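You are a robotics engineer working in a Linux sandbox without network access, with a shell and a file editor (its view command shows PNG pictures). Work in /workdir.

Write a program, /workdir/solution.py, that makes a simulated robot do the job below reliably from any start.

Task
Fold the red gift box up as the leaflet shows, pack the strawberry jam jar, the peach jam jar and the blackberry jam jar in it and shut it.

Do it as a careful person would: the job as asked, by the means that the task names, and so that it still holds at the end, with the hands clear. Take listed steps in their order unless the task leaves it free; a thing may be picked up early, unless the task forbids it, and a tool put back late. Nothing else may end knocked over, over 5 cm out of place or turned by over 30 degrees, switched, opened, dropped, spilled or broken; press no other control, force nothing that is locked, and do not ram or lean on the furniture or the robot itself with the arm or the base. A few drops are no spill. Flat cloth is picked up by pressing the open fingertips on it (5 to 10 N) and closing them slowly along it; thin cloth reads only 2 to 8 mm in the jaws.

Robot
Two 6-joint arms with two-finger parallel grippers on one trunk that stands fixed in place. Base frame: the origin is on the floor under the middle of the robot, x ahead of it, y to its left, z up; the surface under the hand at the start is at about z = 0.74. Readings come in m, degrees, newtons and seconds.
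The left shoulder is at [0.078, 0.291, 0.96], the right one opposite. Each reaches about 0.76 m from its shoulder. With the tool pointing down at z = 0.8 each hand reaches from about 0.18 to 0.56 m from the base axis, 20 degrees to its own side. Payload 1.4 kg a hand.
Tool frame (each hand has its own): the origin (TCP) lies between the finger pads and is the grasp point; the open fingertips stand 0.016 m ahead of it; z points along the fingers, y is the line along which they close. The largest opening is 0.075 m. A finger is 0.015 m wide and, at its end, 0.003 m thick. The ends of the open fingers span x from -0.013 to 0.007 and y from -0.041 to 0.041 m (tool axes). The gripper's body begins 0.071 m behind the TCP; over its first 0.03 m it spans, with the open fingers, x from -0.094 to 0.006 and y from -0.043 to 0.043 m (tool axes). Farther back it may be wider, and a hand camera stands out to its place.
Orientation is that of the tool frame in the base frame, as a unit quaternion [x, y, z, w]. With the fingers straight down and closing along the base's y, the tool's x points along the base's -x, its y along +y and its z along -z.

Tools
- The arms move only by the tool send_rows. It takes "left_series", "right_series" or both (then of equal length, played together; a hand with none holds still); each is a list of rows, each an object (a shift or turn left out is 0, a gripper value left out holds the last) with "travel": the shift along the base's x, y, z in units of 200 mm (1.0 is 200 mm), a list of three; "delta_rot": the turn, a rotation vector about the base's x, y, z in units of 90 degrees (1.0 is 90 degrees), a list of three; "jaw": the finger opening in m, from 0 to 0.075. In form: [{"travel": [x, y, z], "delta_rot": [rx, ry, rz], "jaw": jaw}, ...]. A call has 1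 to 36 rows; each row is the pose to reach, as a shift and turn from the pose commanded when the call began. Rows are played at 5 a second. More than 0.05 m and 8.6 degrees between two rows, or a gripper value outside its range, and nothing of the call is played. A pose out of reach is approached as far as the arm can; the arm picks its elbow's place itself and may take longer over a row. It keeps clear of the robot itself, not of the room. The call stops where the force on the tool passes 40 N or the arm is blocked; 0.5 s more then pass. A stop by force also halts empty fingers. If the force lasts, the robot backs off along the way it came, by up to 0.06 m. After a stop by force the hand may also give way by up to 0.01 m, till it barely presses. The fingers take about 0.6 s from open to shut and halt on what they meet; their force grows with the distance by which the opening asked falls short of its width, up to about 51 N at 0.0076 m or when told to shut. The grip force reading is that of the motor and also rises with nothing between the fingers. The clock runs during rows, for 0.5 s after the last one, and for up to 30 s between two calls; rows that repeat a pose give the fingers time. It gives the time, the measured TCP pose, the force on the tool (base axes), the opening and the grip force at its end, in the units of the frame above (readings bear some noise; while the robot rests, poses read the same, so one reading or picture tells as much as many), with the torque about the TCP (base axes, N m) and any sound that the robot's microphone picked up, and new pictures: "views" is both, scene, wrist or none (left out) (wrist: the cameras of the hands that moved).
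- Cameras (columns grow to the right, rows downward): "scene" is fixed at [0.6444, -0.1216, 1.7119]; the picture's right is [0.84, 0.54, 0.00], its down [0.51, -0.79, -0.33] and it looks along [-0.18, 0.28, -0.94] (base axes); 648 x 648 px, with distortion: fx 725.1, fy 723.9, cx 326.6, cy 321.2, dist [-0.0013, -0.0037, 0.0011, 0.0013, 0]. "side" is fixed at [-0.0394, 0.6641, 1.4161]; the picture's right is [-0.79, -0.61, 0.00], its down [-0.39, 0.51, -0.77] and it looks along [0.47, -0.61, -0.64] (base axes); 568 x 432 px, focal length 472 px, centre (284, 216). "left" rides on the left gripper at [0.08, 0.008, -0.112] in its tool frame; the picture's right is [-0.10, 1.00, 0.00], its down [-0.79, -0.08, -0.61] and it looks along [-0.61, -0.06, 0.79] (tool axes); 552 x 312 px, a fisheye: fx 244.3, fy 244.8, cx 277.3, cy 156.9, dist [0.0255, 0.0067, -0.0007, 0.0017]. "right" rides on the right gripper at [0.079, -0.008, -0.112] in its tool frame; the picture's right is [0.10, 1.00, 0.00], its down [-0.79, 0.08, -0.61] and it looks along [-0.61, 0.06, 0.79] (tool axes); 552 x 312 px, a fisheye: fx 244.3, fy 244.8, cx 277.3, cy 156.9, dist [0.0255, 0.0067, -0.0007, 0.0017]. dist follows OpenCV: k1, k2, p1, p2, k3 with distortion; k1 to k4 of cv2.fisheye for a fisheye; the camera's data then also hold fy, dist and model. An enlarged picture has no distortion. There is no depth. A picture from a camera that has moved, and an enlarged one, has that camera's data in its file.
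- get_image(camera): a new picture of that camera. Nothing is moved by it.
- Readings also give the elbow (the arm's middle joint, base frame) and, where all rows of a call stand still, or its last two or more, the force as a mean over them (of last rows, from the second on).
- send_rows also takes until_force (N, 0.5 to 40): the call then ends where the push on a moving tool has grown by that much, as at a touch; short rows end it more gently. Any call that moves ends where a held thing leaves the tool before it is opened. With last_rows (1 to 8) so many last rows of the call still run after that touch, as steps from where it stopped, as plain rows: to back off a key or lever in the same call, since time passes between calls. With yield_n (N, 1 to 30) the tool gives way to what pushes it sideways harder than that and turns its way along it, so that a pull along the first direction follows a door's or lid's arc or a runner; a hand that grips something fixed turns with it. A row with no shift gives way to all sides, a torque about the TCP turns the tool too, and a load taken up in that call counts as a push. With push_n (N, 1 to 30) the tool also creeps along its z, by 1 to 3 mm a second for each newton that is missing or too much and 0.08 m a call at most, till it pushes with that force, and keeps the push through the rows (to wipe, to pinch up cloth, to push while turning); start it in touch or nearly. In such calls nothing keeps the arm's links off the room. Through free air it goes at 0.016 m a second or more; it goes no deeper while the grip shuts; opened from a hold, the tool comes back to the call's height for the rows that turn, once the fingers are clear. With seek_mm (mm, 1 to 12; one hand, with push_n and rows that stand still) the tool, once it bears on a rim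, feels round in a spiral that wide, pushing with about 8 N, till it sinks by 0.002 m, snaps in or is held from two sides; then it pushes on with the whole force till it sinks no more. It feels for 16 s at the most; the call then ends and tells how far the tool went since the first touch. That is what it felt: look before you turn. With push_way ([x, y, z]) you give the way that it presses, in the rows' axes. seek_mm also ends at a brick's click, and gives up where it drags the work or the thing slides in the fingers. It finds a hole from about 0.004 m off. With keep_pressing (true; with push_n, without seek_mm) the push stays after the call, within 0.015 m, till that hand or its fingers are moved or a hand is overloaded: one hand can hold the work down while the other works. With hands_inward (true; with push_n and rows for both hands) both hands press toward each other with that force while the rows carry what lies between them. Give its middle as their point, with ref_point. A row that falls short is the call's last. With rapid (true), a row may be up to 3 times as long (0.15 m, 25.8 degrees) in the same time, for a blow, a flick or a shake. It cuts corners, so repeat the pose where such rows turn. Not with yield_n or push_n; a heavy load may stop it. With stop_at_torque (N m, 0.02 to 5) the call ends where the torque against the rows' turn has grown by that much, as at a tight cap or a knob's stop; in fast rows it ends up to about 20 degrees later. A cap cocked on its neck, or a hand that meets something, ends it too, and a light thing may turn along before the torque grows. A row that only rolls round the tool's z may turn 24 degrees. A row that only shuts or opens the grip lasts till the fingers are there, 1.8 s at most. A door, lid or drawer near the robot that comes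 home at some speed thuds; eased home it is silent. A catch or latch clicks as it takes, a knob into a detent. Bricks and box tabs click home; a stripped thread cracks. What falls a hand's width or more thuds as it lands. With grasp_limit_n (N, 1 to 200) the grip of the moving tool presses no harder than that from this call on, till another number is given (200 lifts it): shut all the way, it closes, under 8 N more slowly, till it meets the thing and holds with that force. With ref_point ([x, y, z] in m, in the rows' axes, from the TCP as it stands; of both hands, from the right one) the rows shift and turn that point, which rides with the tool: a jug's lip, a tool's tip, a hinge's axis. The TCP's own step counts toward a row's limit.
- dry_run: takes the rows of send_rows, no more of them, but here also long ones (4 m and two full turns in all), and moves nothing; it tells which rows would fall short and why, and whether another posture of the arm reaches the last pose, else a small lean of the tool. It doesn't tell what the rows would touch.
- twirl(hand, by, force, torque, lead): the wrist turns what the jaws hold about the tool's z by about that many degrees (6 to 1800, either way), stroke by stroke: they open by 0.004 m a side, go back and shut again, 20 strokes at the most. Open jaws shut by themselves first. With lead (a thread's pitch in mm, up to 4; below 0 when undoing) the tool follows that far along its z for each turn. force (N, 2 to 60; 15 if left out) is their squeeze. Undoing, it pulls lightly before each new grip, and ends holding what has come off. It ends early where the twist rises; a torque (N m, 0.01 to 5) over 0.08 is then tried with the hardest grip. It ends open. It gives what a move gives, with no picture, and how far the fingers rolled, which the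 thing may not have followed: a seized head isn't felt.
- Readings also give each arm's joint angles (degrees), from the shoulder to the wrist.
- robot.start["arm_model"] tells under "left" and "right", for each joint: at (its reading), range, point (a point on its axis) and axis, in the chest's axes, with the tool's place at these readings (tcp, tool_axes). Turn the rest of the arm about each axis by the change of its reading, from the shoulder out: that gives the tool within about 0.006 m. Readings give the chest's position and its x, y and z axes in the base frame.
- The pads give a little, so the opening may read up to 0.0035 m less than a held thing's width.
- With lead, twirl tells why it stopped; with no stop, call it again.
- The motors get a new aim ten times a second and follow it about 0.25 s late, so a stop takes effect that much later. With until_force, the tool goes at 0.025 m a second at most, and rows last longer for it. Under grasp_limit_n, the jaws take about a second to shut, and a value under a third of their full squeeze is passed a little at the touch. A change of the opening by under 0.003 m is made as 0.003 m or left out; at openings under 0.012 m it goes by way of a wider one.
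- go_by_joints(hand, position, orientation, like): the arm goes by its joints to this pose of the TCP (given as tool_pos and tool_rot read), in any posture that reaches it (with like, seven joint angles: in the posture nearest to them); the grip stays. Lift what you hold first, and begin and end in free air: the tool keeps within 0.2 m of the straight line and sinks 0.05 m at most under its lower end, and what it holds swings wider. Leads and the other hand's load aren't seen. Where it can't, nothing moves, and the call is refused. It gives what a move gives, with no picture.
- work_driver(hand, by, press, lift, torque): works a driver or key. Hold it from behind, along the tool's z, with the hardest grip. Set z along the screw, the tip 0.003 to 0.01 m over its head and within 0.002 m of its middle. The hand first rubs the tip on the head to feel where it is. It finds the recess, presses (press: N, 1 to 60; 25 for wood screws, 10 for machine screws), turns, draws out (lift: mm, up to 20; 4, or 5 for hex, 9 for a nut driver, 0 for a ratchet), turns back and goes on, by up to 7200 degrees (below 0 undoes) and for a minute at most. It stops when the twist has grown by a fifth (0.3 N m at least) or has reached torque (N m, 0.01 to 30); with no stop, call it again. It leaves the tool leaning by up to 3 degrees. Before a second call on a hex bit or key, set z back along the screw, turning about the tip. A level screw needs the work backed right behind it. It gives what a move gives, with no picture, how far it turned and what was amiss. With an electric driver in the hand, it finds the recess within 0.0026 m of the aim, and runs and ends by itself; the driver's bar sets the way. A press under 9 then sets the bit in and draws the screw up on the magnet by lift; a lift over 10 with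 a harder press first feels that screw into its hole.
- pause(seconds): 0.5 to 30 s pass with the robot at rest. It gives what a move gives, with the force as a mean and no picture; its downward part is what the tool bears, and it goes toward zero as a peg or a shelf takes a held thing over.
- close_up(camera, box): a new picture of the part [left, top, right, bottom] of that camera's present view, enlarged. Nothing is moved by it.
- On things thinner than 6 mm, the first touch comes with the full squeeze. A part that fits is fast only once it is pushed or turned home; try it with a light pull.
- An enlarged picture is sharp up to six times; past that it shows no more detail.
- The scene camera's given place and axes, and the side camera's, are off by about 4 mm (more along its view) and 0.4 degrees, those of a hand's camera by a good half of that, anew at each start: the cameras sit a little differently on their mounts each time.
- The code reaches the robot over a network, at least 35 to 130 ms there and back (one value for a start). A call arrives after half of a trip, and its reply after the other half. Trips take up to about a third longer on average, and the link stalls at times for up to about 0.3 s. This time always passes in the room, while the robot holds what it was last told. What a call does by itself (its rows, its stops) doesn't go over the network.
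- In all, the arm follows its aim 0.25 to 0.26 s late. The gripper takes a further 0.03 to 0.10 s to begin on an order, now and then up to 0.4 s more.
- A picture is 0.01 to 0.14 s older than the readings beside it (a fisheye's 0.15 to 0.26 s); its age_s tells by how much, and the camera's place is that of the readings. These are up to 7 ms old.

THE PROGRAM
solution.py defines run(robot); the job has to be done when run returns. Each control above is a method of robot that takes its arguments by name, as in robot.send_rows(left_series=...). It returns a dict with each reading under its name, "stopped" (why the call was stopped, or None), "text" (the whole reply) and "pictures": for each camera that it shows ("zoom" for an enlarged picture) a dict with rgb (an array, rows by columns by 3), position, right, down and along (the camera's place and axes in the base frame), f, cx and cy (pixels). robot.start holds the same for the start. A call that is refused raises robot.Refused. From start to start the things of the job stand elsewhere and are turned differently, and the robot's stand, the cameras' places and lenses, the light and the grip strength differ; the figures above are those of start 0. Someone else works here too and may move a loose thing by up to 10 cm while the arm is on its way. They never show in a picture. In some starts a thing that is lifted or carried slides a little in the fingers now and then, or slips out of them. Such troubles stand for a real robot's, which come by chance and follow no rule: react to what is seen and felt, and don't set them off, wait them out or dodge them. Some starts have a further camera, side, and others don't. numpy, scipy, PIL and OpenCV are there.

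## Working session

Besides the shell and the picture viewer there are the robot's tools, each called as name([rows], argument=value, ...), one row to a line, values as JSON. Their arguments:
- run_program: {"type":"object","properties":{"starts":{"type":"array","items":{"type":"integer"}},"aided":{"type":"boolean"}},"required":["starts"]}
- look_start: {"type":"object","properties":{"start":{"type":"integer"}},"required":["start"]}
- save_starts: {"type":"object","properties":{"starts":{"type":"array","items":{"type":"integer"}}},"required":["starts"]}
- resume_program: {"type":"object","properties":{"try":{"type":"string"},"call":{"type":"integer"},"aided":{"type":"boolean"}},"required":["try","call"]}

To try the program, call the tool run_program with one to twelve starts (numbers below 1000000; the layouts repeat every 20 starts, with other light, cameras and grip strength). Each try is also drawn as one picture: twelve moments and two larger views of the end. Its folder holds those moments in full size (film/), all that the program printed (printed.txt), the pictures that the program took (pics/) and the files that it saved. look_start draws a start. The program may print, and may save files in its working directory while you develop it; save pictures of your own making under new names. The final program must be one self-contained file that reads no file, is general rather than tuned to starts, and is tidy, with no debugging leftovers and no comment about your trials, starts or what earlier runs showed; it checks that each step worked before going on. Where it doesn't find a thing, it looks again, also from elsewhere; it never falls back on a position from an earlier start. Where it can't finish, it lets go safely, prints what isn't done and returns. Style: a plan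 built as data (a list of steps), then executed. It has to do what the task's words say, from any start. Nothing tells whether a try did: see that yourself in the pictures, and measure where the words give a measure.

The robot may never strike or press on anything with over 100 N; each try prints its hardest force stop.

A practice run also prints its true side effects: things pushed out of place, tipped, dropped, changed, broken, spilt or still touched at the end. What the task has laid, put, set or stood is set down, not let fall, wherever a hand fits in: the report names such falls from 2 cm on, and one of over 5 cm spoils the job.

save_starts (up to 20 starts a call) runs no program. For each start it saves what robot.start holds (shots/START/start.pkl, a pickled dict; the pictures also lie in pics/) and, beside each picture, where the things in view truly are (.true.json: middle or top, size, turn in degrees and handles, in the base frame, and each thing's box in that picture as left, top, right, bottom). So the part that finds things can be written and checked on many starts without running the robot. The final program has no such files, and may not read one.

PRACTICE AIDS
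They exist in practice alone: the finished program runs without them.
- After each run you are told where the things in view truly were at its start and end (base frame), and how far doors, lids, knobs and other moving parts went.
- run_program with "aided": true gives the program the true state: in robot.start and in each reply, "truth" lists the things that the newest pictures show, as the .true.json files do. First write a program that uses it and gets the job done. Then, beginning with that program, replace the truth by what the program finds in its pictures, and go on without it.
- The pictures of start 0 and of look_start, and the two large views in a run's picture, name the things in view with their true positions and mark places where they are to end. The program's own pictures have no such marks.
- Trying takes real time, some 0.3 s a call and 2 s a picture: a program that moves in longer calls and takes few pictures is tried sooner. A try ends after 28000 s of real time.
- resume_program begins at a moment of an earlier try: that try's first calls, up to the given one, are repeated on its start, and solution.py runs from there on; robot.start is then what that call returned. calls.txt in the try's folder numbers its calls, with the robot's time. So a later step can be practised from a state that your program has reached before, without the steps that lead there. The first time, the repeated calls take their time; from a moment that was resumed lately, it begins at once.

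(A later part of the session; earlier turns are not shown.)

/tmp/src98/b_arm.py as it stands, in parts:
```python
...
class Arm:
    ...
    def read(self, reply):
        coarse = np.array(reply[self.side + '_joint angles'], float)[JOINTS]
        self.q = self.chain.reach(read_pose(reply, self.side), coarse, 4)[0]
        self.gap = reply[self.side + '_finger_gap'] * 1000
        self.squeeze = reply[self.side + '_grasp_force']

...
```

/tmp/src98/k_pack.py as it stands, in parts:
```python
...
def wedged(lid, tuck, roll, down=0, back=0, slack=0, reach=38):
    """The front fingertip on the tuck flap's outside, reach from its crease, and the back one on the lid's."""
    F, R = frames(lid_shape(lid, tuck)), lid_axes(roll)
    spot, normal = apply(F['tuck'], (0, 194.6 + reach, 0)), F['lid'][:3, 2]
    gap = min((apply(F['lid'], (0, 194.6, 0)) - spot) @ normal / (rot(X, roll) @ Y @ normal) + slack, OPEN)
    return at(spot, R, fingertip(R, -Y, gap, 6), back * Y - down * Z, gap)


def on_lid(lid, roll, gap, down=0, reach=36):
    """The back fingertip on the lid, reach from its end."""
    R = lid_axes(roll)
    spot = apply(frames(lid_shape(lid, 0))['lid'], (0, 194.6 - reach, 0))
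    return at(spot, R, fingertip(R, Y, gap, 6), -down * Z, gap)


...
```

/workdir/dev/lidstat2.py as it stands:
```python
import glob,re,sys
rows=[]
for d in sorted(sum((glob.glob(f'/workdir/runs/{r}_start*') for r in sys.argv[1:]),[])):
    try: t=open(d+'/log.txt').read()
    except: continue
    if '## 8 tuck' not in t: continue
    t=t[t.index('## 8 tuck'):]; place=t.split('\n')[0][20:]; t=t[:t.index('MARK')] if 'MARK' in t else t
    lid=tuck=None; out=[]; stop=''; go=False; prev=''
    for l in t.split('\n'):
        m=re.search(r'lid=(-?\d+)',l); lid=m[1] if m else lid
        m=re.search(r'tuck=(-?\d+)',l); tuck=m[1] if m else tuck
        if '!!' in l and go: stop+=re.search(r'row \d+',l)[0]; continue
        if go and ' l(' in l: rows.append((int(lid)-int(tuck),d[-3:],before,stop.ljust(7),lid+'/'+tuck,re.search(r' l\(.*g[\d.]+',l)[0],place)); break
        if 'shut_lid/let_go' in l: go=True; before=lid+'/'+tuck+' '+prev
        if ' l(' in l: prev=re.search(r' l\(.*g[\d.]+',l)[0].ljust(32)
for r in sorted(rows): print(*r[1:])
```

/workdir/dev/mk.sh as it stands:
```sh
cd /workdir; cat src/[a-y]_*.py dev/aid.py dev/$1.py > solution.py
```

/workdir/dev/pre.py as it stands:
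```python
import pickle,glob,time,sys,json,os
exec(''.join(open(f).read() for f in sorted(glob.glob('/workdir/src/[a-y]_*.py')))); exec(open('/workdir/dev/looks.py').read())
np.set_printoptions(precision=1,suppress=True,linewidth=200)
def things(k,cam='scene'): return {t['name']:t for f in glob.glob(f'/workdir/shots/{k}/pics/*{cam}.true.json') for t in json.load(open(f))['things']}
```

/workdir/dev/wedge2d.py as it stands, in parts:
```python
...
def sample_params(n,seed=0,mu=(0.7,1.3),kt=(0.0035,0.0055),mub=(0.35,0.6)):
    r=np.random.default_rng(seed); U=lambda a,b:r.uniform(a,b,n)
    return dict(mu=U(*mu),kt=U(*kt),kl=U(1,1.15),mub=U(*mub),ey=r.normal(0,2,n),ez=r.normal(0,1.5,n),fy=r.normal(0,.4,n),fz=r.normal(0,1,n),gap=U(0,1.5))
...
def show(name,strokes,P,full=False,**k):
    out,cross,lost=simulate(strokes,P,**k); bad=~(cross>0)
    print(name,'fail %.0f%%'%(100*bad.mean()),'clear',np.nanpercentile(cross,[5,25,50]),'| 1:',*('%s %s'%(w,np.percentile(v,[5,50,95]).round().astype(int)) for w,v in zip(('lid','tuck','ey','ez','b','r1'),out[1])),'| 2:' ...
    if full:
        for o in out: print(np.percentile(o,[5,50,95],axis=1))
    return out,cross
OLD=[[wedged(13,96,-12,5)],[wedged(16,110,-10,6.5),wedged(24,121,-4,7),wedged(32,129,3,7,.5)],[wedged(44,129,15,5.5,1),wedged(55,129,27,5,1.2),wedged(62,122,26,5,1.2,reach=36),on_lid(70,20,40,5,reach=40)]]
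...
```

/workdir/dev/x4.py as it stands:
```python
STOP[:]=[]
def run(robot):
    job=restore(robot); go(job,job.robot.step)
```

```bash
cd /workdir; cat > /tmp/w1.py <<'E'
exec(open('/workdir/dev/wedge2d.py').read().split("if __name__")[0])
for mu in ((.5,.7),(.7,.9),(.9,1.2)):
    for kt in ((.0012,.0018),(.0018,.0024),(.0024,.003)): show(f'{mu} {kt}',OLD,sample_params(100,mu=mu,kt=kt))
E
python3 /tmp/w1.py; python3 dev/lidstat2.py 093 095 098 | head -50
```

```text
(0.5, 0.7) (0.0012, 0.0018) fail 0% clear [14.4 16.8 18.3] | 1: lid [33 36 40] tuck [121 127 133] ey [-7 -3  0] ez [-9 -5  0] b [-1  0  0] r1 [35 38 41] | 2: lid [66 71 79] tuck [101 113 121]
(0.5, 0.7) (0.0018, 0.0024) fail 0% clear [ 9.6 13.4 15.3] | 1: lid [32 36 41] tuck [113 123 128] ey [-11  -5  -1] ez [-6 -2  2] b [-1  0  0] r1 [32 37 39] | 2: lid [67 73 82] tuck [ 91 107 117]
(0.5, 0.7) (0.0024, 0.003) fail 8% clear [-2.4  8.6 11.8] | 1: lid [32 35 44] tuck [ 98 118 124] ey [-16  -7  -1] ez [-4  0  4] b [-1  0  0] r1 [27 36 39] | 2: lid [68 75 90] tuck [ 61 100 110]
(0.7, 0.9) (0.0012, 0.0018) fail 0% clear [10.4 14.6 16.4] | 1: lid [33 36 41] tuck [115 124 130] ey [-10  -4  -1] ez [-7 -3  1] b [-1  0  0] r1 [33 37 39] | 2: lid [67 73 82] tuck [ 92 108 118]
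(0.7, 0.9) (0.0018, 0.0024) fail 2% clear [ 5.   9.7 12.9] | 1: lid [31 36 42] tuck [104 118 125] ey [-14  -7  -1] ez [-5  0  4] b [-1  0  0] r1 [30 35 39] | 2: lid [68 74 86] tuck [ 77 101 112]
(0.7, 0.9) (0.0024, 0.003) fail 19% clear [-12.6   4.3   9.4] | 1: lid [31 37 47] tuck [ 90 111 120] ey [-20 -10  -3] ez [-3  3  6] b [-1  0  0] r1 [26 33 37] | 2: lid [68 77 92] tuck [ 50  94 109]
(0.9, 1.2) (0.0012, 0.0018) fail 2% clear [ 4.7 12.6 15.4] | 1: lid [32 37 42] tuck [104 122 128] ey [-13  -6  -2] ez [-7 -2  4] b [-1  0  0] r1 [29 36 38] | 2: lid [68 74 87] tuck [ 75 106 115]
(0.9, 1.2) (0.0018, 0.0024) fail 15% clear [-14.1   5.6  11.3] | 1: lid [32 38 46] tuck [ 90 115 123] ey [-19  -9  -3] ez [-5  1  6] b [-1  0  0] r1 [26 34 38] | 2: lid [68 75 92] tuck [ 50  99 111]
(0.9, 1.2) (0.0024, 0.003) fail 38% clear [-22.1  -7.9   5.1] | 1: lid [33 39 50] tuck [ 80 105 119] ey [-23 -13  -6] ez [-3  3  7] b [0 0 0] r1 [24 31 36] | 2: lid [69 83 93] tuck [ 46  79 107]
225 14/96  l(2,12,136) e(-2,3,-1) g44.3            29/135  l(1,4,102) e(-2,5,-3) g35.5  [408. 142. -82.]
221 15/94  l(5,12,136) e(-0,3,-1) g43.0            30/132  l(3,2,103) e(-2,1,-2) g35.7  [413. 161. -81.]
224 13/97  l(4,14,136) e(-2,2,-1) g43.2            31/132  l(3,1,101) e(-2,2,-3) g36.4  [424. 160. -81.]
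227 14/95  l(4,17,137) e(-1,4,-1) g42.9            31/130  l(3,2,104) e(-1,2,-1) g35.3  [414. 142. -82.]
229 12/97  l(5,13,136) e(-1,4,0) g43.4             33/130  l(4,0,103) e(-2,1,-2) g35.0  [405. 143. -82.]
232 12/97  l(3,15,136) e(-2,4,-0) g43.7            33/129  l(3,-0,103) e(-3,-1,-2) g36.4  [413. 172. -83.]
212 13/96  l(2,16,137) e(-2,3,-1) g43.4    row 12  34/128  l(2,0,103) e(-2,-1,-2) g36.1  [423. 142. -82.]
228 17/92  l(4,14,135) e(-0,4,-1) g44.0    row 10  36/130  l(3,-1,101) e(-2,0,-4) g35.0  [421. 172. -81.]
230 15/96  l(2,13,137) e(-2,2,-0) g44.0            35/129  l(1,-1,102) e(-2,2,-2) g36.4  [423. 159. -81.]
205 14/96  l(4,14,136) e(-1,3,-0) g44.0            34/125  l(3,-2,106) e(-0,-0,1) g36.3  [418. 144. -81.]
204 15/94  l(3,13,136) e(-1,4,1) g44.2     row 12  35/125  l(2,-2,104) e(-1,-1,-1) g36.7  [423. 159. -81.]
210 16/94  l(3,8,134) e(-1,3,0) g44.9              36/124  l(2,-4,104) e(-2,-2,-1) g36.4  [426. 159. -82.]
218 16/95  l(2,12,136) e(-2,4,0) g43.8     row 12  38/126  l(3,-3,101) e(-1,-3,-3) g36.7  [418. 144. -81.]
213 15/94  l(3,10,133) e(-2,-0,-2) g44.3   row 11  38/125  l(3,-2,102) e(-3,-7,-3) g35.2  [445. 129. -87.]
216 16/95  l(4,13,136) e(-1,4,-1) g43.4    row 12  38/125  l(4,-3,102) e(-1,-3,-3) g36.7  [426. 142. -82.]
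203 15/95  l(5,14,136) e(-1,5,0) g43.7     row 11  37/123  l(4,-4,104) e(-1,-2,-0) g35.5  [413. 130. -81.]
220 16/94  l(4,14,136) e(-2,3,-1) g44.2            38/123  l(4,-5,103) e(-2,-3,-2) g35.7  [424. 143. -81.]
233 14/94  l(4,14,135) e(-1,3,-1) g43.6    row 11  37/120  l(4,-4,105) e(-0,-3,0) g34.8  [417. 158. -81.]
234 16/93  l(5,13,136) e(-1,5,0) g43.7     row 9row 4row 1 39/122  l(3,-6,102) e(-1,-3,-2) g36.8  [407. 143. -81.]
206 11/96  l(5,19,139) e(0,4,0) g43.2              40/122  l(5,-5,102) e(1,-8,-2) g36.4  [416. 144. -81.]
223 16/93  l(2,12,136) e(-2,2,-0) g43.7    row 11  38/120  l(3,-5,105) e(-1,-3,0) g36.5  [415. 144. -81.]
207 17/91  l(3,14,136) e(-1,4,-1) g43.6    row 12  39/120  l(3,-6,104) e(-1,-5,-1) g35.6  [415. 145. -81.]
211 15/92  l(4,16,137) e(-1,3,0) g43.0     row 9row 5 39/120  l(2,-5,104) e(-1,-6,-1) g36.1  [424. 127. -80.]
217 18/91  l(5,10,135) e(-1,3,-1) g44.7    row 11  38/118  l(6,-7,105) e(-1,-6,0) g36.4  [425. 158. -80.]
222 19/90  l(3,9,134) e(-2,5,-0) g45.0     row 11  39/119  l(2,-7,103) e(-2,-5,-2) g36.7  [409. 143. -81.]
200 18/94  l(4,6,133) e(0,3,0) g46.7               40/119  l(4,-7,104) e(-0,-4,-1) g36.7  [424. 156. -82.]
214 16/93  l(2,11,135) e(-2,3,-0) g44.7    row 11  39/118  l(1,-6,105) e(-1,-4,-0) g36.9  [434. 113. -86.]
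209 16/93  l(3,16,138) e(-1,6,2) g43.7             39/116  l(3,-8,105) e(-0,-5,0) g37.0  [415. 144. -82.]
219 18/90  l(4,10,136) e(-1,3,0) g44.7     row 11  40/116  l(4,-10,106) e(-1,-6,1) g35.8  [423. 142. -81.]
215 19/89  l(4,15,137) e(-1,6,2) g44.3             41/116  l(3,-10,104) e(-1,-5,-1) g36.7  [423. 142. -81.]
208 16/93  l(4,16,137) e(-0,4,-0) g43.5            40/113  l(5,-8,104) e(-1,-9,-0) g37.1  [419. 143. -82.]
201 18/91  l(5,14,137) e(0,5,0) g43.8              46/109  l(4,-14,102) e(-1,-11,-3) g36.5  [414. 144. -81.]
231 17/91  l(3,11,135) e(-1,3,-1) g43.8    row 10  51/105  l(0,-16,99) e(-4,-14,-6) g35.0  [417. 145. -81.]
```

```bash
cd /workdir; cat src/i_walls.py; sed -n '/## 2 lift/,/MARK/p' runs/098_start224/log.txt | cut -c1-220 | head -40
```

```text
# ---------------------------------------------------------------- the long walls

# For each flap: where along its crease it is taken, and the fingers' opening before and after they meet its edge.
Span = namedtuple('Span', 'along before after')
SPANS = {'front': Span(-25, 68, 54.5), 'tuck': Span(8, 62, 49.5), 'innerL': Span(-5, 72, 57.5), 'innerR': Span(-5, 72, 57.5)}


def on_crease(panel, roll, height, gap, inset, press=0, jaw=None):
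    """One fingertip inset inside a flat flap's crease, the other beyond its free edge, rolled about the first."""
    crease, out, _ = face(panel, FLAT)
    sweep, camera = (27, -Y) if 'inner' in panel else (0, -X)
    level = lean(-camera, sweep, camera)
    spot = crease * [1, 1, 0] - inset * out - SPANS[panel].along * camera + height * Z
    return at(spot, rot(np.cross(out, Z), roll) @ level, fingertip(level, -out, gap, 6 * (sweep > 0)),
              -press * Z, gap if jaw is None else jaw)


def span_flap(job, hand, panel):
    """Press the open fingertips down across a flat flap and shut them on its edge, so that one ends at the crease."""
    _, gap, wanted = SPANS[panel]
    inset = 3.4 if panel == 'tuck' else 4.6
    for goes_left in (3, 2, 1, 0):
        job.approach(hand, on_crease(panel, -3.2, 60, gap, inset))
        job.move(hand, [on_crease(panel, -3.2, 10, gap, inset)])
        job.rig.settle(hand)
        down = on_crease(panel, -3.2, 4, gap, inset)
        middle = at(np.zeros(3), down.T[:3, :3], TIP + 6 * X * ('inner' in panel), -15 * Z)
        job.move(hand, [down, down._replace(push=middle.push)], speed=2)
        job.rig.grip(hand, 0, 7, rows=5)
        held = job.rig.grip(hand, 0, 10, rows=3)
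        if abs(held - wanted) < 3.2 or not goes_left:
            return held
        inset += np.clip((wanted - held) / 2.5, -2.5, 2.5) * (held > 35)
        job.release(hand, 8)
        job.move(hand, [raised(down, 25)._replace(jaw=None)], rest=0)


def lift_flap(job, panel):
    """Bend a flat flap up far enough that a finger will fit under it.

    One finger presses beside the crease, the other squeezes the free edge, and the hand rolls.
    """
    hand, (crease, out, _) = 'left', face(panel, FLAT)
    held = span_flap(job, hand, panel)
    job.angles.setdefault(panel, 0)
    tool = job.tool(hand)
    inset = (crease - apply(tool, fingertip(tool[:3, :3], -out, held))) @ out
    for roll in (0, 5, 11, 18, 28, 40, 55):
        job.move(hand, [on_crease(panel, roll, 4 + 2 * sin(roll), held, inset, 15, 0)], spin=3, rest=0,
                 grasp_limit_n=min(10 + roll / 7, 13))
        if job.arms[hand].gap < max(held - 13, 30):
            break
    job.move(hand, [on_crease(panel, roll, 8, held, inset, 0, 0)], speed=3, rest=0, grasp_limit_n=10)
    job.rig.grip(hand, OPEN)
    job.move(hand, [on_crease(panel, 0.8 * roll, 40, OPEN, -8), on_crease(panel, 0.4 * roll, 85, OPEN, -8)], rest=0)
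    job.angles[panel] = job.seen[panel] = 22 if roll > 45 else 6
    job.look()


def is_lifted(job, panel):
    return slope_of(panel, job.angles) > 12


class Pinch(namedtuple('Pinch', 'panel x reach upright')):
    """A grip on a flap, at x along the box and reach from the crease; upright is the tool's axes when it stands."""

    def aim(self, angles, down=0, slope=None, off=0, jaw=0):
        crease, along, normal = face(self.panel, angles)
        slope = slope_of(self.panel, angles) if slope is None else slope
        return at(crease + self.x * X + self.reach * along + off * normal,
                  rot(PANELS[self.panel].axis, slope - 90) @ self.upright, np.zeros(3), -down * Z, jaw)

    def astride(self, angles):
        slope = slope_of(self.panel, angles)
        return self.aim(angles, slope=max(slope, 40), off=1.3 * (slope < 40), jaw=20 if slope < 40 else 30)

    def over(self, angles):
        return raised(backed(self.astride(angles), 48), 20)

    def take(self, job, hand):
        """Get the fingers round the flap and shut them; one that lies low is first lifted to 40 degrees."""
        job.approach(hand, self.over(job.angles))
        astride, low = self.astride(job.angles), 40 - slope_of(self.panel, job.angles)
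        job.holds[hand] = Hold(self.panel)
        job.move(hand, [backed(astride, 45), backed(astride, 35)])
        job.rig.settle(hand)
        job.move(hand, [astride], speed=8, rest=0)
        if low > 0:
            job.angles[self.panel] += low
            job.move(hand, [self.aim(job.angles, off=-2.6, jaw=12), self.aim(job.angles, jaw=12)], speed=5)
        job.pinch(hand, 30)


FRONT_PINCH = Pinch('front', 30, 50.6, lean(X, 25, -X))
TUCK_PINCH = Pinch('tuck', 8, 43.6, lean(X, 42, -X))
CLAMPS = {e: Pinch('front', 60 * e, 46, lean(-e * X, 32, e * X)) for e in END}


def raise_front(job):
    """Fold the front wall so far past upright that it springs back to upright; keep hold of it."""
    def swing(start, end, force):
        job.move(hand, [FRONT_PINCH.aim({'front': angle}, np.interp(angle, [90, 128, 148], [2, 4, force]))
                        for angle in np.linspace(start, end, 12)], spin=4, rest=3)
        expect(job.arms[hand].gap > 1.2, 'the front wall slipped out of the fingers')
    hand = 'left'
    FRONT_PINCH.take(job, hand)
    for farthest, force in ((156, 23), (157, 24), (158, 25)):
        swing(job.angles['front'], farthest, force)
        swing(140, 91, 4)
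        job.release(hand)
        job.angles['front'] = 86
        job.look()
        job.move(hand, [FRONT_PINCH.aim(job.angles, jaw=12)], speed=8)
        job.pinch(hand, 30)
        if job.angles['front'] > 85:
            break
    job.angles['front'] = 78
    job.move(hand, [FRONT_PINCH.aim(job.angles)], spin=4, rest=0)


def on_base(height, press=0):
    return at(np.array([80, 7, height]), lean(Y, 38, -X), force=-press * Z, jaw=0)


def back_shape(angle):
    """How lid and tuck flap give while the back wall is raised by them."""
    return {'back': angle, 'lid': np.interp(angle, [0, 15, 100, 143], [0, 11, 6, 0]),
            'tuck': np.interp(angle, [0, 15, 50, 100, 143], [40, 30, 25, 5, 8])}


def raise_back(job):
    """Fold the back wall over by the tuck flap while the other hand holds the base down; keep hold of the flap."""
    hand = 'left'
    job.approach('right', on_base(75))
    job.holds['right'] = Hold('base', [on_base(8), backed(on_base(8), 110)])
    job.move('right', [on_base(10)])
    job.move('right', [on_base(5.8), on_base(5.8, 9)], speed=3)
    TUCK_PINCH.take(job, hand)
    rising = [TUCK_PINCH.aim(back_shape(angle)) for angle in np.linspace(job.angles.get('back', 0), 102, 28)]
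    job.angles.update(back_shape(104))
    job.move(hand, [*rising, TUCK_PINCH.aim(job.angles, 5)], spin=4)
    expect(job.arms[hand].gap > 1.2, 'the tuck flap slipped out of the fingers')
    job.park('right')
    job.move(hand, [TUCK_PINCH.aim(back_shape(angle), 4) for angle in np.linspace(106, 150, 14)], spin=4)
    job.angles.update(back=78, lid=1, tuck=22)
    job.move(hand, [*(TUCK_PINCH.aim(back_shape(angle)) for angle in np.linspace(143, 105, 6)),
                    TUCK_PINCH.aim(job.angles)], spin=4, rest=0)


def clamp_front(job, e):
    """Have one hand pinch the front wall near an end, stand it upright and hold the box down by it."""
    hand, clamp = HAND_AT[e], CLAMPS[e]
    if job.holding(hand) != 'front':
        stand_by(job, -e)
        clamp.take(job, hand)
    if not job.arms[hand].row.push.any():
        job.move(hand, [clamp.aim(job.angles, 4), clamp.aim({'front': 90}, 8)], speed=4, grasp_limit_n=200)
    job.angles['front'] = 90


def bring(job, station):
    """Get the box to a station: by pushes while it is flat, later by the hold on it or by its front wall."""
    def ease(hand, pinch):
        return job.ease(hand, [placed(B, aim) for B in (job.B, on_table(*goal))
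                               for aim in (pinch.over(job.angles), pinch.aim(job.angles))])
    goal, job.home = job.choose_place(station), None
    holders = [hand for hand in job.holds if job.holding(hand) in ('front', 'tuck', 'side')]
    if job.angles.get('front', 0) < 50:
        push_blank(job, goal)
        job.park('right')
    else:
        grips = [('left', FRONT_PINCH), ('left', CLAMPS[-1])] + [('right', CLAMPS[1])] * (not job.jar)
        hand, pinch = (holders[-1], None) if holders else max(grips, key=lambda grip: ease(*grip))
        job.park(OTHER[hand])
        if pinch:
            pinch.take(job, hand)
        job.carry(hand, goal)
        job.let_go(hand)
    job.look()
    expect(norm((place_of(job.B) - goal) * [1, 0.7, 2.6]) < 40 or job.room_for_work(station, job.B, -5) > -5,
           'the box did not get to where it is wanted')
    job.home = station.place, job.B


def is_brought(job, station):
    """Whether the box has been brought to a station, and is still about there or has room enough where it is."""
    if not station or not job.home or (job.home[0] != station.place).any():
        return not station
    return all(np.less(apart(job.home[1], job.B), (28, 11))) or job.room_for_work(station, job.B, 0) > 0


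def stand_by(job, e):
    """Have a hand wait off its end of the box."""
    job.let_go(HAND_AT[e])
    job.travel(HAND_AT[e], placed(job.B, at(np.array([e * 215, 10, 150]), lean((-e, 0.5), 20, (e * 0.7, -1)))))


# ---------------------------------------------------------------- the ears

def on_ear(e, wall, angle, wall_angle=None):
    """The shut fingertips on the outside of an ear that is folded by angle; before it if the angle is 0."""
    def way(azimuth):
        return np.array([-e * cos(azimuth), sin(azimuth), 0])
    if wall == 'back':
        f, lead, slope = 1, 38, np.interp(angle, [0, 40, 90, 130, 165], [80, 88, 80, 64, 56])
        azimuth, camera, tilt = (np.interp(angle, [0, 20, 50, 80, 120, 170], values) for values in (
            [15, 28, 40, 45, 48, 48], [275, 283, 295, 295, 270, 245], [57, 57, 55, 55, 55, 53]))
    else:
        f, lead, slope = -1, 22, 88
        azimuth, camera, tilt = np.interp(angle, [90, 160], [5, -22]), *((185, 45) if e > 0 else (355, 30))
    ear = f'{wall} ear{END[e]}'
    T = frames({wall: wall_angle or slope, ear: angle})[ear]
    spot = apply(T, (e * (87.4 + np.interp(angle, [70, 130], [26, 31])), f * 73.6, CARD / 2))
    spot += -T[:3, 2] * np.interp(angle, [110, 170], [5, 2]) if angle else [0, f * lead, 2]
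    push = np.interp(angle, [0, 5, 20, 150, 175], [0, 1, 2.3, 2.3, 1])
    return at(spot, lean(way(azimuth), tilt, way(camera)), force=push * T[:3, 2], jaw=0)


def fold_ear(job, e, wall):
    """Sweep an ear round until it lies against its wall, so that it springs back square."""
    hand, f = HAND_AT[e], 1 if wall == 'back' else -1
    clamp_front(job, -e)
    job.approach(hand, placed(shift(35 * e, 12 * f, 35), on_ear(e, wall, 0, job.angles[wall])))
    job.move(hand, [on_ear(e, wall, 0, job.angles[wall])])
    job.angles[f'{wall} ear{END[e]}'] = 90
    sweep = [on_ear(e, wall, angle) for angle in np.linspace(5, 177 - 5 * f, 12)]
    job.move(hand, sweep, speed=8)
    R = sweep[-1].T[:3, :3]
    job.move(hand, [at(np.array(spot), R) for spot in ((66 * e, 14 * f, 38), (76 * e, 4 * f, 66), (130 * e, 0, 90))],
             rest=0)
    if wall == 'back':
        job.angles['back'] = 60


## 2 lift the tuck flap off the table [394. 162. -24.]
145 269s approach/travel l(8,225,59) e(-2,3,0) g61.6
148 271s lift_flap/span_flap l(8,225,7) e(-1,3,-1) g61.6
149 272s span_flap/settle l(6,221,4) e(-2,-3,-3) g61.6
150 273s span_flap/settle l(8,222,6) e(0,-2,-1) g61.6
151 276s lift_flap/span_flap l(7,222,3) e(-2,0,0) g61.6
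152 282s lift_flap/span_flap l(7,219,2) e(-2,0,0) g54.0 S6 box 1,4,0,1,0
153 283s lift_flap/span_flap l(7,219,2) e(-2,0,0) g54.0 S6 box 1,4,0,1,0
154 286s span_flap/release l(7,228,2) e(-2,-1,-0) g38.2 S0 box -1,-6,0,1,0
155 288s span_flap/release l(7,232,2) e(-2,-0,-0) g46.1 box -1,-9,0,1,0
156 288s lift_flap/span_flap l(14,233,28) e(3,2,0) g46.1 box -1,-9,0,1,0
157 290s approach/travel l(15,233,63) e(4,1,5) g61.9 box -1,-9,0,1,0
160 292s lift_flap/span_flap l(9,223,8) e(1,-1,0) g61.9
161 295s lift_flap/span_flap l(8,223,3) e(0,-0,0) g61.9
162 302s lift_flap/span_flap l(9,220,2) e(0,0,0) g51.8 S5 box 1,4,0,1,0
163 303s lift_flap/span_flap l(9,221,2) e(0,0,0) g50.0 S11 box 1,4,0,1,0
164 304s action/lift_flap l(9,221,3) e(0,-0,-1) g50.0 S11 tuck=3 box 1,4,0,1,0
165 305s action/lift_flap l(9,221,5) e(0,0,-1) g50.0 S10 tuck=7 box 1,4,0,1,0
166 306s action/lift_flap l(9,221,8) e(1,0,-1) g49.7 S9 tuck=14 box 1,4,0,1,0
167 308s action/lift_flap l(9,220,11) e(1,-0,-1) g49.3 S10 tuck=20 box 1,4,0,1,0
168 309s action/lift_flap l(10,218,15) e(1,-0,-1) g49.0 S9 tuck=30 box 1,4,0,1,0
169 311s action/lift_flap l(10,214,21) e(1,-1,-1) g48.6 S9 tuck=42 box 1,4,0,1,0
170 313s action/lift_flap l(10,209,25) e(2,-1,-1) g47.9 S9 tuck=58 box 1,4,0,1,0
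   !! {'stopped': 'stopped in row 6 (left hand): the held thing left the tool; the commanded pose is now the measured one', 'stopped in row 6 (left hand)': 'the held thing left the tool; the commanded pose is now the mea
172 316s action/lift_flap l(5,209,27) e(-3,-1,-1) g21.2 S0 tuck=28 box 1,4,0,1,0
172 316s action/lift_flap l(5,209,27) e(-3,-1,-1) g21.2 S0 box 1,4,0,1,0
173 318s action/lift_flap l(5,212,37) e(-4,1,8) g74.9 box -0,3,0,1,0
174 320s action/lift_flap l(12,240,101) e(2,4,1) g74.9 box 0,2,0,1,0
MARK  177 322.1
```

```bash
cd /workdir; cat > /tmp/w2.py <<'E'
exec(open('/workdir/dev/wedge2d.py').read().split("if __name__")[0])
P=sample_params(300,mu=(.6,1.2),kt=(.0012,.0032))
def S(d0=5,d1=(6.5,7,7),b0=0,b1=(0,0,.5),d2=(5.5,5,5),b2=(1,1.2,1.2),r=(-12,-10,-4,3),l=(16,24,32),t=(110,121,129),reach=38):
    return [[wedged(13,96,r[0],d0,b0,reach=reach)],[wedged(l[i],t[i],r[i+1],d1[i],b1[i],reach=reach) for i in range(3)],[wedged(44,129,15,d2[0],b2[0]),wedged(55,129,27,d2[1],b2[1]),wedged(62,122,26,d2[2],b2[2],reach=36),on_lid(70,20,40,5,reach=40)]]
show('old',S(),P)
show('push',S(7,(9,9,8.5)),P)
show('push+',S(8,(10,10,10),d2=(7,6,5)),P)
show('back1',S(b0=1,b1=(1.2,1.2,1.2)),P)
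show('back2',S(b0=1.5,b1=(2,2,2),b2=(2,1.6,1.2)),P)
show('push back1',S(7,(9,9,8.5),b0=1,b1=(1.2,1.2,1.2)),P)
show('push back2',S(7,(9,9,8.5),b0=1.5,b1=(2,2,2),b2=(2,1.6,1.2)),P)
show('push back2 d2',S(7,(9,9,8.5),b0=1.5,b1=(2,2,2),b2=(2,1.6,1.2),d2=(7,6,5)),P)
show('roll',S(r=(-16,-15,-10,-3)),P)
show('roll push back1',S(7,(9,9,8.5),b0=1,b1=(1.2,1.2,1.2),r=(-16,-15,-10,-3)),P)
show('reach 42',S(reach=42),P)
E
python3 /tmp/w2.py
```

```text
old fail 18% clear [-16.3   5.3  12.2] | 1: lid [32 37 48] tuck [ 88 116 127] ey [-21  -9  -2] ez [-6  0  6] b [-1  0  0] r1 [24 34 38] | 2: lid [67 76 92] tuck [ 49  99 115]
push fail 18% clear [-15.8   6.4  13.3] | 1: lid [36 41 52] tuck [ 87 119 130] ey [-23 -10  -3] ez [-11  -5   2] b [-1  0  0] r1 [23 34 38] | 2: lid [68 75 92] tuck [ 50 103 119]
push+ fail 18% clear [-16.8   6.   14. ] | 1: lid [38 43 54] tuck [ 88 121 132] ey [-23 -10  -4] ez [-13  -8   0] b [-1  0  0] r1 [22 33 38] | 2: lid [69 76 92] tuck [ 50 106 121]
back1 fail 1% clear [ 2.4 10.4 15.1] | 1: lid [29 35 39] tuck [114 124 131] ey [-9 -4  0] ez [-7 -2  7] b [-1  0  0] r1 [34 37 41] | 2: lid [66 71 80] tuck [ 80 107 119]
back2 fail 0% clear [ 8.7 14.  17.1] | 1: lid [30 35 38] tuck [120 127 134] ey [-7 -2  2] ez [-8 -4  3] b [-1  0  0] r1 [36 39 42] | 2: lid [64 69 74] tuck [ 97 112 121]
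push back1 fail 1% clear [ 7.1 14.1 17.7] | 1: lid [33 38 42] tuck [116 126 134] ey [-10  -4  -1] ez [-12  -6   2] b [-1  0  0] r1 [34 37 41] | 2: lid [66 70 77] tuck [ 91 113 122]
push back2 fail 0% clear [12.  16.6 19.1] | 1: lid [33 37 41] tuck [122 129 136] ey [-8 -2  1] ez [-12  -7   0] b [-1  0  0] r1 [36 39 43] | 2: lid [65 69 72] tuck [106 115 125]
push back2 d2 fail 0% clear [12.4 16.5 19.3] | 1: lid [33 37 41] tuck [122 129 136] ey [-8 -2  1] ez [-12  -7   0] b [-1  0  0] r1 [36 39 43] | 2: lid [65 70 73] tuck [105 116 125]
roll fail 14% clear [-8.5  5.9 13.6] | 1: lid [32 37 45] tuck [ 91 117 128] ey [-19  -8  -1] ez [-6  1  7] b [-1  0  0] r1 [25 34 39] | 2: lid [68 75 91] tuck [ 55 105 119]
roll push back1 fail 0% clear [13.  17.9 20.2] | 1: lid [32 38 42] tuck [117 128 135] ey [-8 -3  0] ez [-12  -6   3] b [-1  0  0] r1 [34 38 41] | 2: lid [66 71 74] tuck [106 116 124]
reach 42 fail 7% clear [-2.4  9.5 15.4] | 1: lid [32 37 45] tuck [ 95 120 128] ey [-18  -7  -1] ez [-6  0  7] b [-1  0  0] r1 [29 39 43] | 2: lid [64 70 89] tuck [ 58 112 122]
```

```bash
cd /workdir; sed -n '/## 2 lift/,$p' runs/098_start235/log.txt | cut -c1-200 | head -70; sed -n '/## 1 /,/## 2 lift/p' runs/098_start235/log.txt | cut -c1-200 | tail -32
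```

```text
## 2 lift the tuck flap off the table [387. 159. -24.]
141 263s approach/travel l(9,222,58) e(-2,1,-1) g61.8
144 265s lift_flap/span_flap l(8,223,5) e(-3,1,-3) g61.8
145 266s span_flap/settle l(7,223,5) e(-2,-1,-3) g61.8
146 267s span_flap/settle l(11,225,10) e(2,1,2) g61.8
147 268s span_flap/settle l(10,224,8) e(1,0,1) g61.8
148 271s lift_flap/span_flap l(8,221,4) e(-2,-0,1) g61.4
149 277s lift_flap/span_flap l(9,219,3) e(-2,0,1) g51.8 S8 box -0,4,1,1,0
150 279s lift_flap/span_flap l(9,219,3) e(-2,0,1) g51.8 S7 box -0,4,1,1,0
151 280s action/lift_flap l(9,219,4) e(-2,-0,-0) g51.7 S7 tuck=2 box -0,4,1,1,0
152 281s action/lift_flap l(5,221,6) e(-2,1,-0) g47.4 S12 tuck=7 box 0,3,-0,1,0
153 283s action/lift_flap l(9,218,8) e(-1,-0,-1) g41.9 S0 tuck=0 box 1,4,1,1,0
154 284s action/lift_flap l(8,209,8) e(-1,-5,-5) g22.7 S0 box 2,7,1,1,0
155 286s action/lift_flap l(11,208,17) e(3,-3,1) g0.0 box 2,10,1,1,0
156 287s action/lift_flap l(10,209,18) e(1,-2,2) g75.0 box 2,10,1,1,0
157 289s action/lift_flap l(16,233,93) e(7,4,3) g75.0 box 2,10,1,1,0
UNFINISHED {'front': 78, 'tuck': 1}
MARK  160 290.8
## 2 lift the tuck flap off the table [393. 167. -24.]
161 292s approach/travel l(11,221,58) e(-0,-0,-0) g62.1
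164 295s lift_flap/span_flap l(10,221,7) e(-0,-1,-1) g62.1
165 298s lift_flap/span_flap l(9,221,3) e(-1,-1,1) g61.8
166 304s lift_flap/span_flap l(9,220,3) e(-0,2,1) g48.6 S8 box 1,4,1,1,0
167 306s lift_flap/span_flap l(9,220,3) e(-0,2,1) g48.6 S7 box 1,4,1,1,0
168 307s action/lift_flap l(9,220,4) e(-1,0,-0) g48.6 S8 tuck=2 box 1,4,1,1,0
169 308s action/lift_flap l(9,220,6) e(-1,0,-0) g48.5 S7 tuck=8 box 1,4,1,1,0
170 309s action/lift_flap l(8,216,8) e(-1,-3,-1) g34.9 S0 tuck=0 box 1,5,1,1,0
171 311s action/lift_flap l(9,212,12) e(0,-3,-1) g5.4 S0 box 2,9,1,1,0
172 313s action/lift_flap l(8,213,13) e(-1,-2,0) g75.0 box 2,9,1,1,0
173 315s action/lift_flap l(13,232,88) e(4,1,-0) g75.0 box 2,9,1,1,0
UNFINISHED {'front': 78, 'tuck': 1}
MARK  176 316.5
## 2 lift the tuck flap off the table [399. 174. -24.]
177 318s approach/travel l(9,219,56) e(-1,-2,-2) g62.1
180 321s lift_flap/span_flap l(8,221,7) e(-1,-1,-1) g62.1
181 323s lift_flap/span_flap l(6,220,4) e(-3,-2,2) g61.8
182 330s lift_flap/span_flap l(7,220,3) e(-2,2,1) g47.8 S6 box 0,4,0,1,0
183 331s lift_flap/span_flap l(7,220,3) e(-2,2,1) g47.8 S6 box 0,4,0,1,0
184 332s action/lift_flap l(6,221,4) e(-3,0,-0) g47.8 S6 tuck=3 box 0,4,0,1,0
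185 333s action/lift_flap l(6,222,6) e(-2,1,0) g45.4 S10 tuck=8 box 1,3,0,1,0
186 334s action/lift_flap l(6,222,9) e(-2,1,0) g45.6 S10 tuck=12 box 1,3,0,1,0
187 336s action/lift_flap l(6,212,8) e(-2,-5,-4) g24.6 S0 tuck=0 box 1,6,0,1,0
188 337s action/lift_flap l(10,209,13) e(0,-4,-2) g0.0 box 3,10,1,1,0
189 339s action/lift_flap l(9,210,16) e(-0,-3,0) g74.7 box 3,10,1,1,0
190 341s action/lift_flap l(16,232,91) e(6,3,1) g74.7 box 3,10,1,1,0
UNFINISHED {'front': 78, 'tuck': 0}
MARK  193 342.6
## 2 lift the tuck flap off the table [405. 182. -23.]
194 344s approach/travel l(12,220,57) e(-0,-0,-1) g61.8
197 347s lift_flap/span_flap l(12,221,7) e(1,-1,-1) g61.8
198 349s lift_flap/span_flap l(10,220,3) e(-1,-2,1) g61.4
199 356s lift_flap/span_flap l(10,220,3) e(-1,1,1) g51.7 S6 box 0,3,1,1,0
200 357s lift_flap/span_flap l(10,220,3) e(-1,1,1) g51.7 S6 box 0,3,1,1,0
201 358s action/lift_flap l(10,219,4) e(-1,-1,-0) g51.5 S6 tuck=2 box 0,3,1,1,0
202 360s action/lift_flap l(7,221,6) e(-1,0,-0) g48.8 S7 tuck=7 box -1,3,-0,1,0
203 361s action/lift_flap l(7,220,9) e(-1,0,-0) g47.2 S14 tuck=13 box -1,3,-0,1,0
204 362s action/lift_flap l(10,212,9) e(-0,-4,-4) g28.5 S0 tuck=0 box 1,6,1,1,0
205 364s action/lift_flap l(8,208,12) e(-1,-4,-3) g0.0 box 2,9,1,1,0
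206 366s action/lift_flap l(10,210,16) e(0,-2,0) g75.0 box 2,9,1,1,0
207 368s action/lift_flap l(16,234,89) e(6,4,-0) g75.0 box 2,9,1,1,0
UNFINISHED {'front': 78, 'tuck': 1}
MARK  210 369.6
## 2 lift the tuck flap off the table [410. 189. -23.]
211 371s approach/travel l(17,223,62) e(6,2,4) g62.1
214 374s lift_flap/span_flap l(2,213,6) e(-8,-8,-3) g61.9
215 375s span_flap/settle l(11,220,6) e(1,-1,-2) g61.9 box 0,2,1,1,0
216 376s span_flap/settle l(12,219,6) e(1,-1,-2) g62.1 box 0,2,1,1,0
217 377s span_flap/settle l(14,221,8) e(4,1,1) g62.1 box 0,2,1,1,0
218 380s lift_flap/span_flap l(15,223,3) e(5,3,1) g62.1 box 0,2,1,1,0
219 386s lift_flap/span_flap l(16,219,4) e(5,3,1) g52.5 S8 box -0,6,1,1,0
103 196s action/lift_flap l(-25,-77,6) e(-1,-1,-0) g54.4 S9 front=7 box -1,-2,0,0,0
104 197s action/lift_flap l(-26,-77,9) e(-1,-1,-0) g54.2 S10 front=13 box -1,-2,0,0,0
105 198s action/lift_flap l(-26,-75,13) e(-1,-0,-0) g54.2 S9 front=20 box 0,-2,0,0,0
106 199s action/lift_flap l(-26,-73,18) e(-1,0,0) g54.2 S8 front=30 box 0,-2,0,0,0
107 201s action/lift_flap l(-26,-70,23) e(-0,1,0) g54.2 S8 front=41 box 0,-2,0,0,0
108 202s action/lift_flap l(-26,-64,28) e(-1,1,0) g54.2 S8 front=57 box 0,-2,0,0,0
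   !! {'stopped': 'stopped in row 6 (left hand): the held thing left the tool; the commanded pose is now the measured one', 'stopped in row 6 (left hand)': 'the held thing left the tool; the commanded
110 206s action/lift_flap l(-25,-64,30) e(-1,1,-0) g26.6 S0 front=26 box -1,-2,0,1,0
110 206s action/lift_flap l(-25,-64,30) e(-1,1,-0) g26.6 S0 box -1,-2,0,1,0
111 207s action/lift_flap l(-24,-66,37) e(0,-1,6) g74.7 box -1,-2,0,1,0
112 210s action/lift_flap l(-22,-90,100) e(2,-3,1) g74.7 box -1,-2,0,1,0
MARK  115 211.3
## 1 fold the front wall up [375. 223.  -3.]
117 216s approach/travel l(16,-113,63) e(-2,0,-0) g20.3
120 219s raise_front/take l(23,-106,35) e(0,-1,-1) g20.3
121 220s raise_front/take l(34,-81,14) e(-3,0,-2) g20.3
122 222s raise_front/take l(35,-80,24) e(-0,-1,-1) g12.5 front=25 box 0,4,1,5,1
123 224s take/pinch l(35,-78,27) e(1,1,3) g2.7 S29 front=38 box 1,5,1,1,0
125 234s action/raise_front l(35,-15,22) e(3,6,6) g3.5 S26 frontearR=-38 front=152 frontearL=-38 box 5,7,1,0,0
126 242s action/raise_front l(35,-46,41) e(4,-0,4) g2.7 S28 frontearR=-20 front=91 frontearL=-20 box 5,-0,1,1,0
127 243s raise_front/release l(35,-47,41) e(1,-0,0) g2.7 S28 box 5,-0,1,1,0
128 244s raise_front/release l(36,-47,41) e(2,-0,1) g27.7 front=86 box 5,-0,1,1,0
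131 246s action/raise_front l(35,-50,36) e(-2,1,-1) g11.7
132 248s raise_front/pinch l(35,-50,36) e(-1,1,-1) g2.7 S30
133 250s action/raise_front l(34,-54,36) e(-1,-1,-1) g2.7 S30 front=79
MARK  134 250.6
## 2 move the box to where the hands can work on it [380. 222.  -2.]
135 255s bring/carry l(33,-54,37) e(-1,1,-0) g2.7 S30 box 9,-62,-21,2,1
136 256s let_go/release l(34,-55,37) e(0,0,-0) g27.7 box 3,-0,1,0,0
137 258s bring/let_go l(15,-66,88) e(4,-1,2) g27.7 box 3,-0,1,0,0
MARK  140 259.4
## 2 lift the tuck flap off the table [387. 159. -24.]
```

```bash
cd /workdir; cat dev/aid.py; ls runs/098_start235 | head -20; cat dev/from.sh
```

```text
# ---- development harness: truth instead of pictures, a log of every call, saved states for resuming
import pickle, os, sys, inspect
TN={'front wall':'front','back wall':'back','lid':'lid','tuck flap':'tuck'}
for e,w in (('L','left'),('R','right')):
    TN.update({f'{w} front ear':'front ear'+e,f'{w} back ear':'back ear'+e,f'{w} lid wing':'wing'+e,f'{w} outer wall':'outer'+e,f'{w} wall top':'top'+e,f'{w} inner wall':'inner'+e})
class Spy:
    def __init__(s,robot):
        s.r=robot; s.start=robot.start; s.Refused=robot.Refused; s.n=0; s.ang={}; s.B=None; s.jars={}; s.z=(0,0); s.clock=0; s.job=None; s.log=open('log.txt','w'); s.shown={}; s.k=0; s.step=0; s.D=None; s.fresh={}; s.see(robot.start)
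    def see(s,r):
        s.clock=r.get('clock',s.clock)
        for t in r.get('truth',[]):
            n=t['name']
            if n=='red gift box': s.B0=on_table(t['centre'][0]*1e3,t['centre'][1]*1e3,t['yaw']); s.B=None if s.D is None else s.D@s.B0; s.z=(t['centre'][2]*1e3-741,t['tilt'])
            elif n[13:] in TN: s.ang[TN[n[13:]]]=t['now']; s.fresh[TN[n[13:]]]=s.n
            elif 'jam' in n and s.D is not None: s.jars[n.split()[0]]=(apply(s.D,np.array(t['centre'])*1e3+JAR_HEIGHT/2*Z),t['tilt'])
    def __getattr__(s,name):
        f=getattr(s.r,name)
        def call(**k):
            r=f(**k); s.n+=1; s.see(r); s.last=r
            odd={x:r[x] for x in r if not x.startswith(('left_','right_','chest','arm_m')) and x not in ('text','clock','pictures','truth','stops so far') and 'joints allow' not in x and r[x]}
            if odd: s.say('   !!',str(odd)[:230])
            return r
        return call
    def say(s,*a): print(*a,file=s.log,flush=True)
    def report(s,hands):
        if any(f.function=='calibrate' for f in inspect.stack(0)): return
        job=s.job; st=[f for f in inspect.stack(0)[2:] if f.function not in ('move','play','<module>','run','main','_run_code','_run_module_as_main','swing','grip','perform','_perform','work_through','go')]
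        name='/'.join(f.function for f in st[:2][::-1]); i=lambda v:','.join('%.0f'%x for x in v); out=[f'{s.n} {s.clock:.0f}s {name}']
        B=s.B if s.B is not None else job.B
        if B is not None and job.B is not None:
            for h in hands:
                a=job.arms[h]; out.append(f"{h[0]}({i(apply(inv(B)@a.now,TIP))}) e({i(B[:3,:3].T@(apply(a.now,TIP)-apply(a.aim,TIP)))}) g{a.gap:.1f}"+(f" S{s.last[h+'_grasp_force']:.0f}" if a.gap>a.row.jaw+2 else '')+(f" r({i(B[:3,:3].T@w)})" if abs(w:=turn_of(a.now[:3,:3]@a.aim[:3,:3].T)).max()>2.5 else ''))
            for k,v in s.ang.items():
                if abs(v-s.shown.get(k,0))>0.9: out.append(f'{k.replace(" ","")}={v:.0f}'); s.shown[k]=v
            d=np.r_[place_of(inv(job.B)@B),s.z]
            if abs(d).max()>1.6: out.append('box '+i(d))
            for k,(p,t) in s.jars.items():
                if norm(p-s.shown.get(k,p))>1.5: out.append(f'{k[:5]}({i(apply(inv(B),p))})t{t}')
                if k not in s.shown or norm(p-s.shown[k])>1.5: s.shown[k]=p
        s.say(*out)
def spy_on(job):
    spy=job.robot; spy.job=job
_play=Rig.play
def play(self,plans,*a,**k):
    try: return _play(self,plans,*a,**k)
    finally: self.robot.report(list(plans))
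Rig.play=play
SAVE=True
_Job=Job.__init__
def job_init(s,robot): _Job(s,robot); getattr(robot,"r",robot).job=s
Job.__init__=job_init
_Fit=Fit.__init__
def fit_init(self,views,place,angles,doubts,former): self.given=(place,dict(angles),doubts,former); _Fit(self,views,place,angles,doubts,former); Fit.last=self
Fit.__init__=fit_init
_look=Job.look
def look(job):
    spy=job.robot; n=spy.n
    try: _look(job)
    finally:
        F=Fit.last
        if spy.D is None and job.B is not None: spy.D=job.B@inv(spy.B0); spy.B=job.B
        if spy.B is not None:
            e=place_of(inv(spy.B)@F.B); bad={k:v-spy.ang.get(k,0) for k,v in F.angles.items() if spy.fresh.get(k,0)>n and abs(v-spy.ang.get(k,0))>(12 if k[:3] in ('top','inn') and 'top'+k[-1] in F.angles else 6)}
            odd=bad or abs(e).max()>3 or F.share<.64 or spy.n-n>2
            if odd: spy.say('   LOOK',spy.n,e.round(1),'%.2f'%F.share,*[f'{k}:{spy.ang.get(k,0):.0f}{v:+.0f}' for k,v in bad.items()],'calls',spy.n-n)
            if SAVE and (odd or len(job.angles)>2): pickle.dump(dict(views=[({**v.picture,'rgb':cv2.imencode('.jpg',v.picture['rgb'],[cv2.IMWRITE_JPEG_QUALITY,97,cv2.IMWRITE_JPEG_SAMPLING_FACTOR,cv2.IMWRITE_JPEG_SAMPLING_FACTOR_444])[1]},v.T) for v in F.views],guess=F.given,masks=[np.packbits(v.evidence!=0) for v in F.views],B=spy.B,ang=dict(spy.ang),fresh=[k for k in spy.ang if spy.fresh.get(k,0)>n],jars=dict(spy.jars),step=spy.step),open('look%03d.pkl'%spy.n,'wb'))
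Job.look=look
_find_lid=find_lid
def find_lid(view,name,around,reach):
    p=_find_lid(view,name,around,reach); spy=SPY[0]
    if name in spy.jars: spy.say('   LID',name,reach,view.picture.get('model'),None if p is None else (p-spy.jars[name][0]).round(1))
    return p
SPY=[None]; STOP=[]
class Halt(BaseException): pass
_perform=perform
def perform(job,step):
    spy=job.robot; spy.job=job; SPY[0]=spy
    if any(w in step.what if isinstance(w,str) else w==spy.step for w in STOP): raise Halt
    spy.say('##',spy.step,step.what,job.B is not None and place_of(job.B).round())
    def action(*a):
        try: step.action(*a)
        except Trouble as t:
            import traceback; where='/'.join(f'{f.name}' for f in traceback.extract_tb(t.__traceback__)[1:]); spy.say('TROUBLE',t,where); snap(job,'trouble'); raise
    _perform(job,step._replace(action=action))
    if not is_finished(job,step): spy.say('UNFINISHED',{k:round(v) for k,v in job.angles.items()})
    if spy.step>0 or 'left' in step.what: mark(job)
def go(job,first=0):
    try:
        for k in range(first,len(PLAN)):
            job.robot.step=k
            if left:=work_through(job,PLAN[k]): job.robot.say('GIVE UP'); return give_up(job,left[:1])
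        job.robot.say('FINISHED'); print('finished')
    except Halt: pass
    finally: snap(job,'end',half=130)
def snap(job,name,camera='scene',half=190):
    spy=job.robot; spy.k+=1; v=View(spy.get_image(camera=camera)['pictures'][camera]); rgb=v.picture['rgb']
    if half and job.B is not None:
        u=v.project(apply(job.B,[[0,20,50]]))[0]; w=half*v.picture['f']/norm(v.T[:3,3]-job.B[:3,3]); size=np.array(rgb.shape[1::-1])-1
        rgb=spy.close_up(camera=camera,box=[int(x) for x in (*np.clip(u-w,0,size),*np.clip(u+w,0,size))])['pictures']['zoom']['rgb']
    cv2.imwrite(f'p{spy.n:03d}_{name}_{camera}.png',rgb[...,::-1])
def key(r): return '/workdir/dev/state/n%.1f_%.0f.pkl'%(r['clock'],sum(r['left_joint angles'])+sum(r['right_joint angles']))
def pack(x):
    if isinstance(x,tuple) and hasattr(x,'_fields'): return ('NT',type(x).__name__,[pack(v) for v in x])
    if isinstance(x,dict): return {k:pack(v) for k,v in x.items()}
    return [pack(v) for v in x] if isinstance(x,list) else x
def unpack(x):
    if isinstance(x,tuple) and len(x)==3 and isinstance(x[0],str) and x[0]=='NT': return globals()[x[1]](*list(map(unpack,x[2]))[:len(globals()[x[1]]._fields)])
    if isinstance(x,dict): return {k:unpack(v) for k,v in x.items()}
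    return [unpack(v) for v in x] if isinstance(x,list) else x
def mark(job,name=''):
    spy=job.robot; r=spy.pause(seconds=0.5)
    arms={h:{**a.__dict__,'chain':a.chain.__dict__} for h,a in job.arms.items()}
    d=dict(job={k:v for k,v in job.__dict__.items() if k not in ('robot','rig','room','arms','so_far_so_good')},room=job.room.__dict__,arms=arms,rig={k:v for k,v in job.rig.__dict__.items() if k not in ('robot','arms')},spy={k:getattr(spy,k) for k in 'n ang B B0 D jars shown step'.split()})
    pickle.dump(pack(d),open(key(r),'wb')); spy.say('MARK',name,spy.n,r['clock'])
def restore(robot,file=None):
    spy=Spy(robot); d=unpack(pickle.load(open(file or key(robot.start),'rb'))); spy.__dict__.update(d['spy'])
    spy.start=pickle.load(open('/workdir/shots/10/start.pkl','rb')); job=Job(spy); job.__dict__.update(d['job']); job.room.__dict__.update(d['room']); job.rig.__dict__.update(d['rig'])
    for h,a in job.arms.items():
        x=d['arms'][h]; a.chain.__dict__.update(x.pop('chain')); a.__dict__.update(x); a.__dict__.setdefault('squeeze',0)
    spy.job=job; SPY[0]=spy; job.so_far_so_good=lambda:True; return job
calls.txt
film
film.png
log.txt
p248_end_scene.png
pics
printed.txt
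solution.py
# usage: from.sh ["STOP list"]  -> builds a solution that resumes where the mark was made
cd /workdir; cat > dev/x4.py <<F
STOP[:]=[$1]
def run(robot):
    job=restore(robot); go(job,job.robot.step)
F
sh dev/mk.sh x4
```

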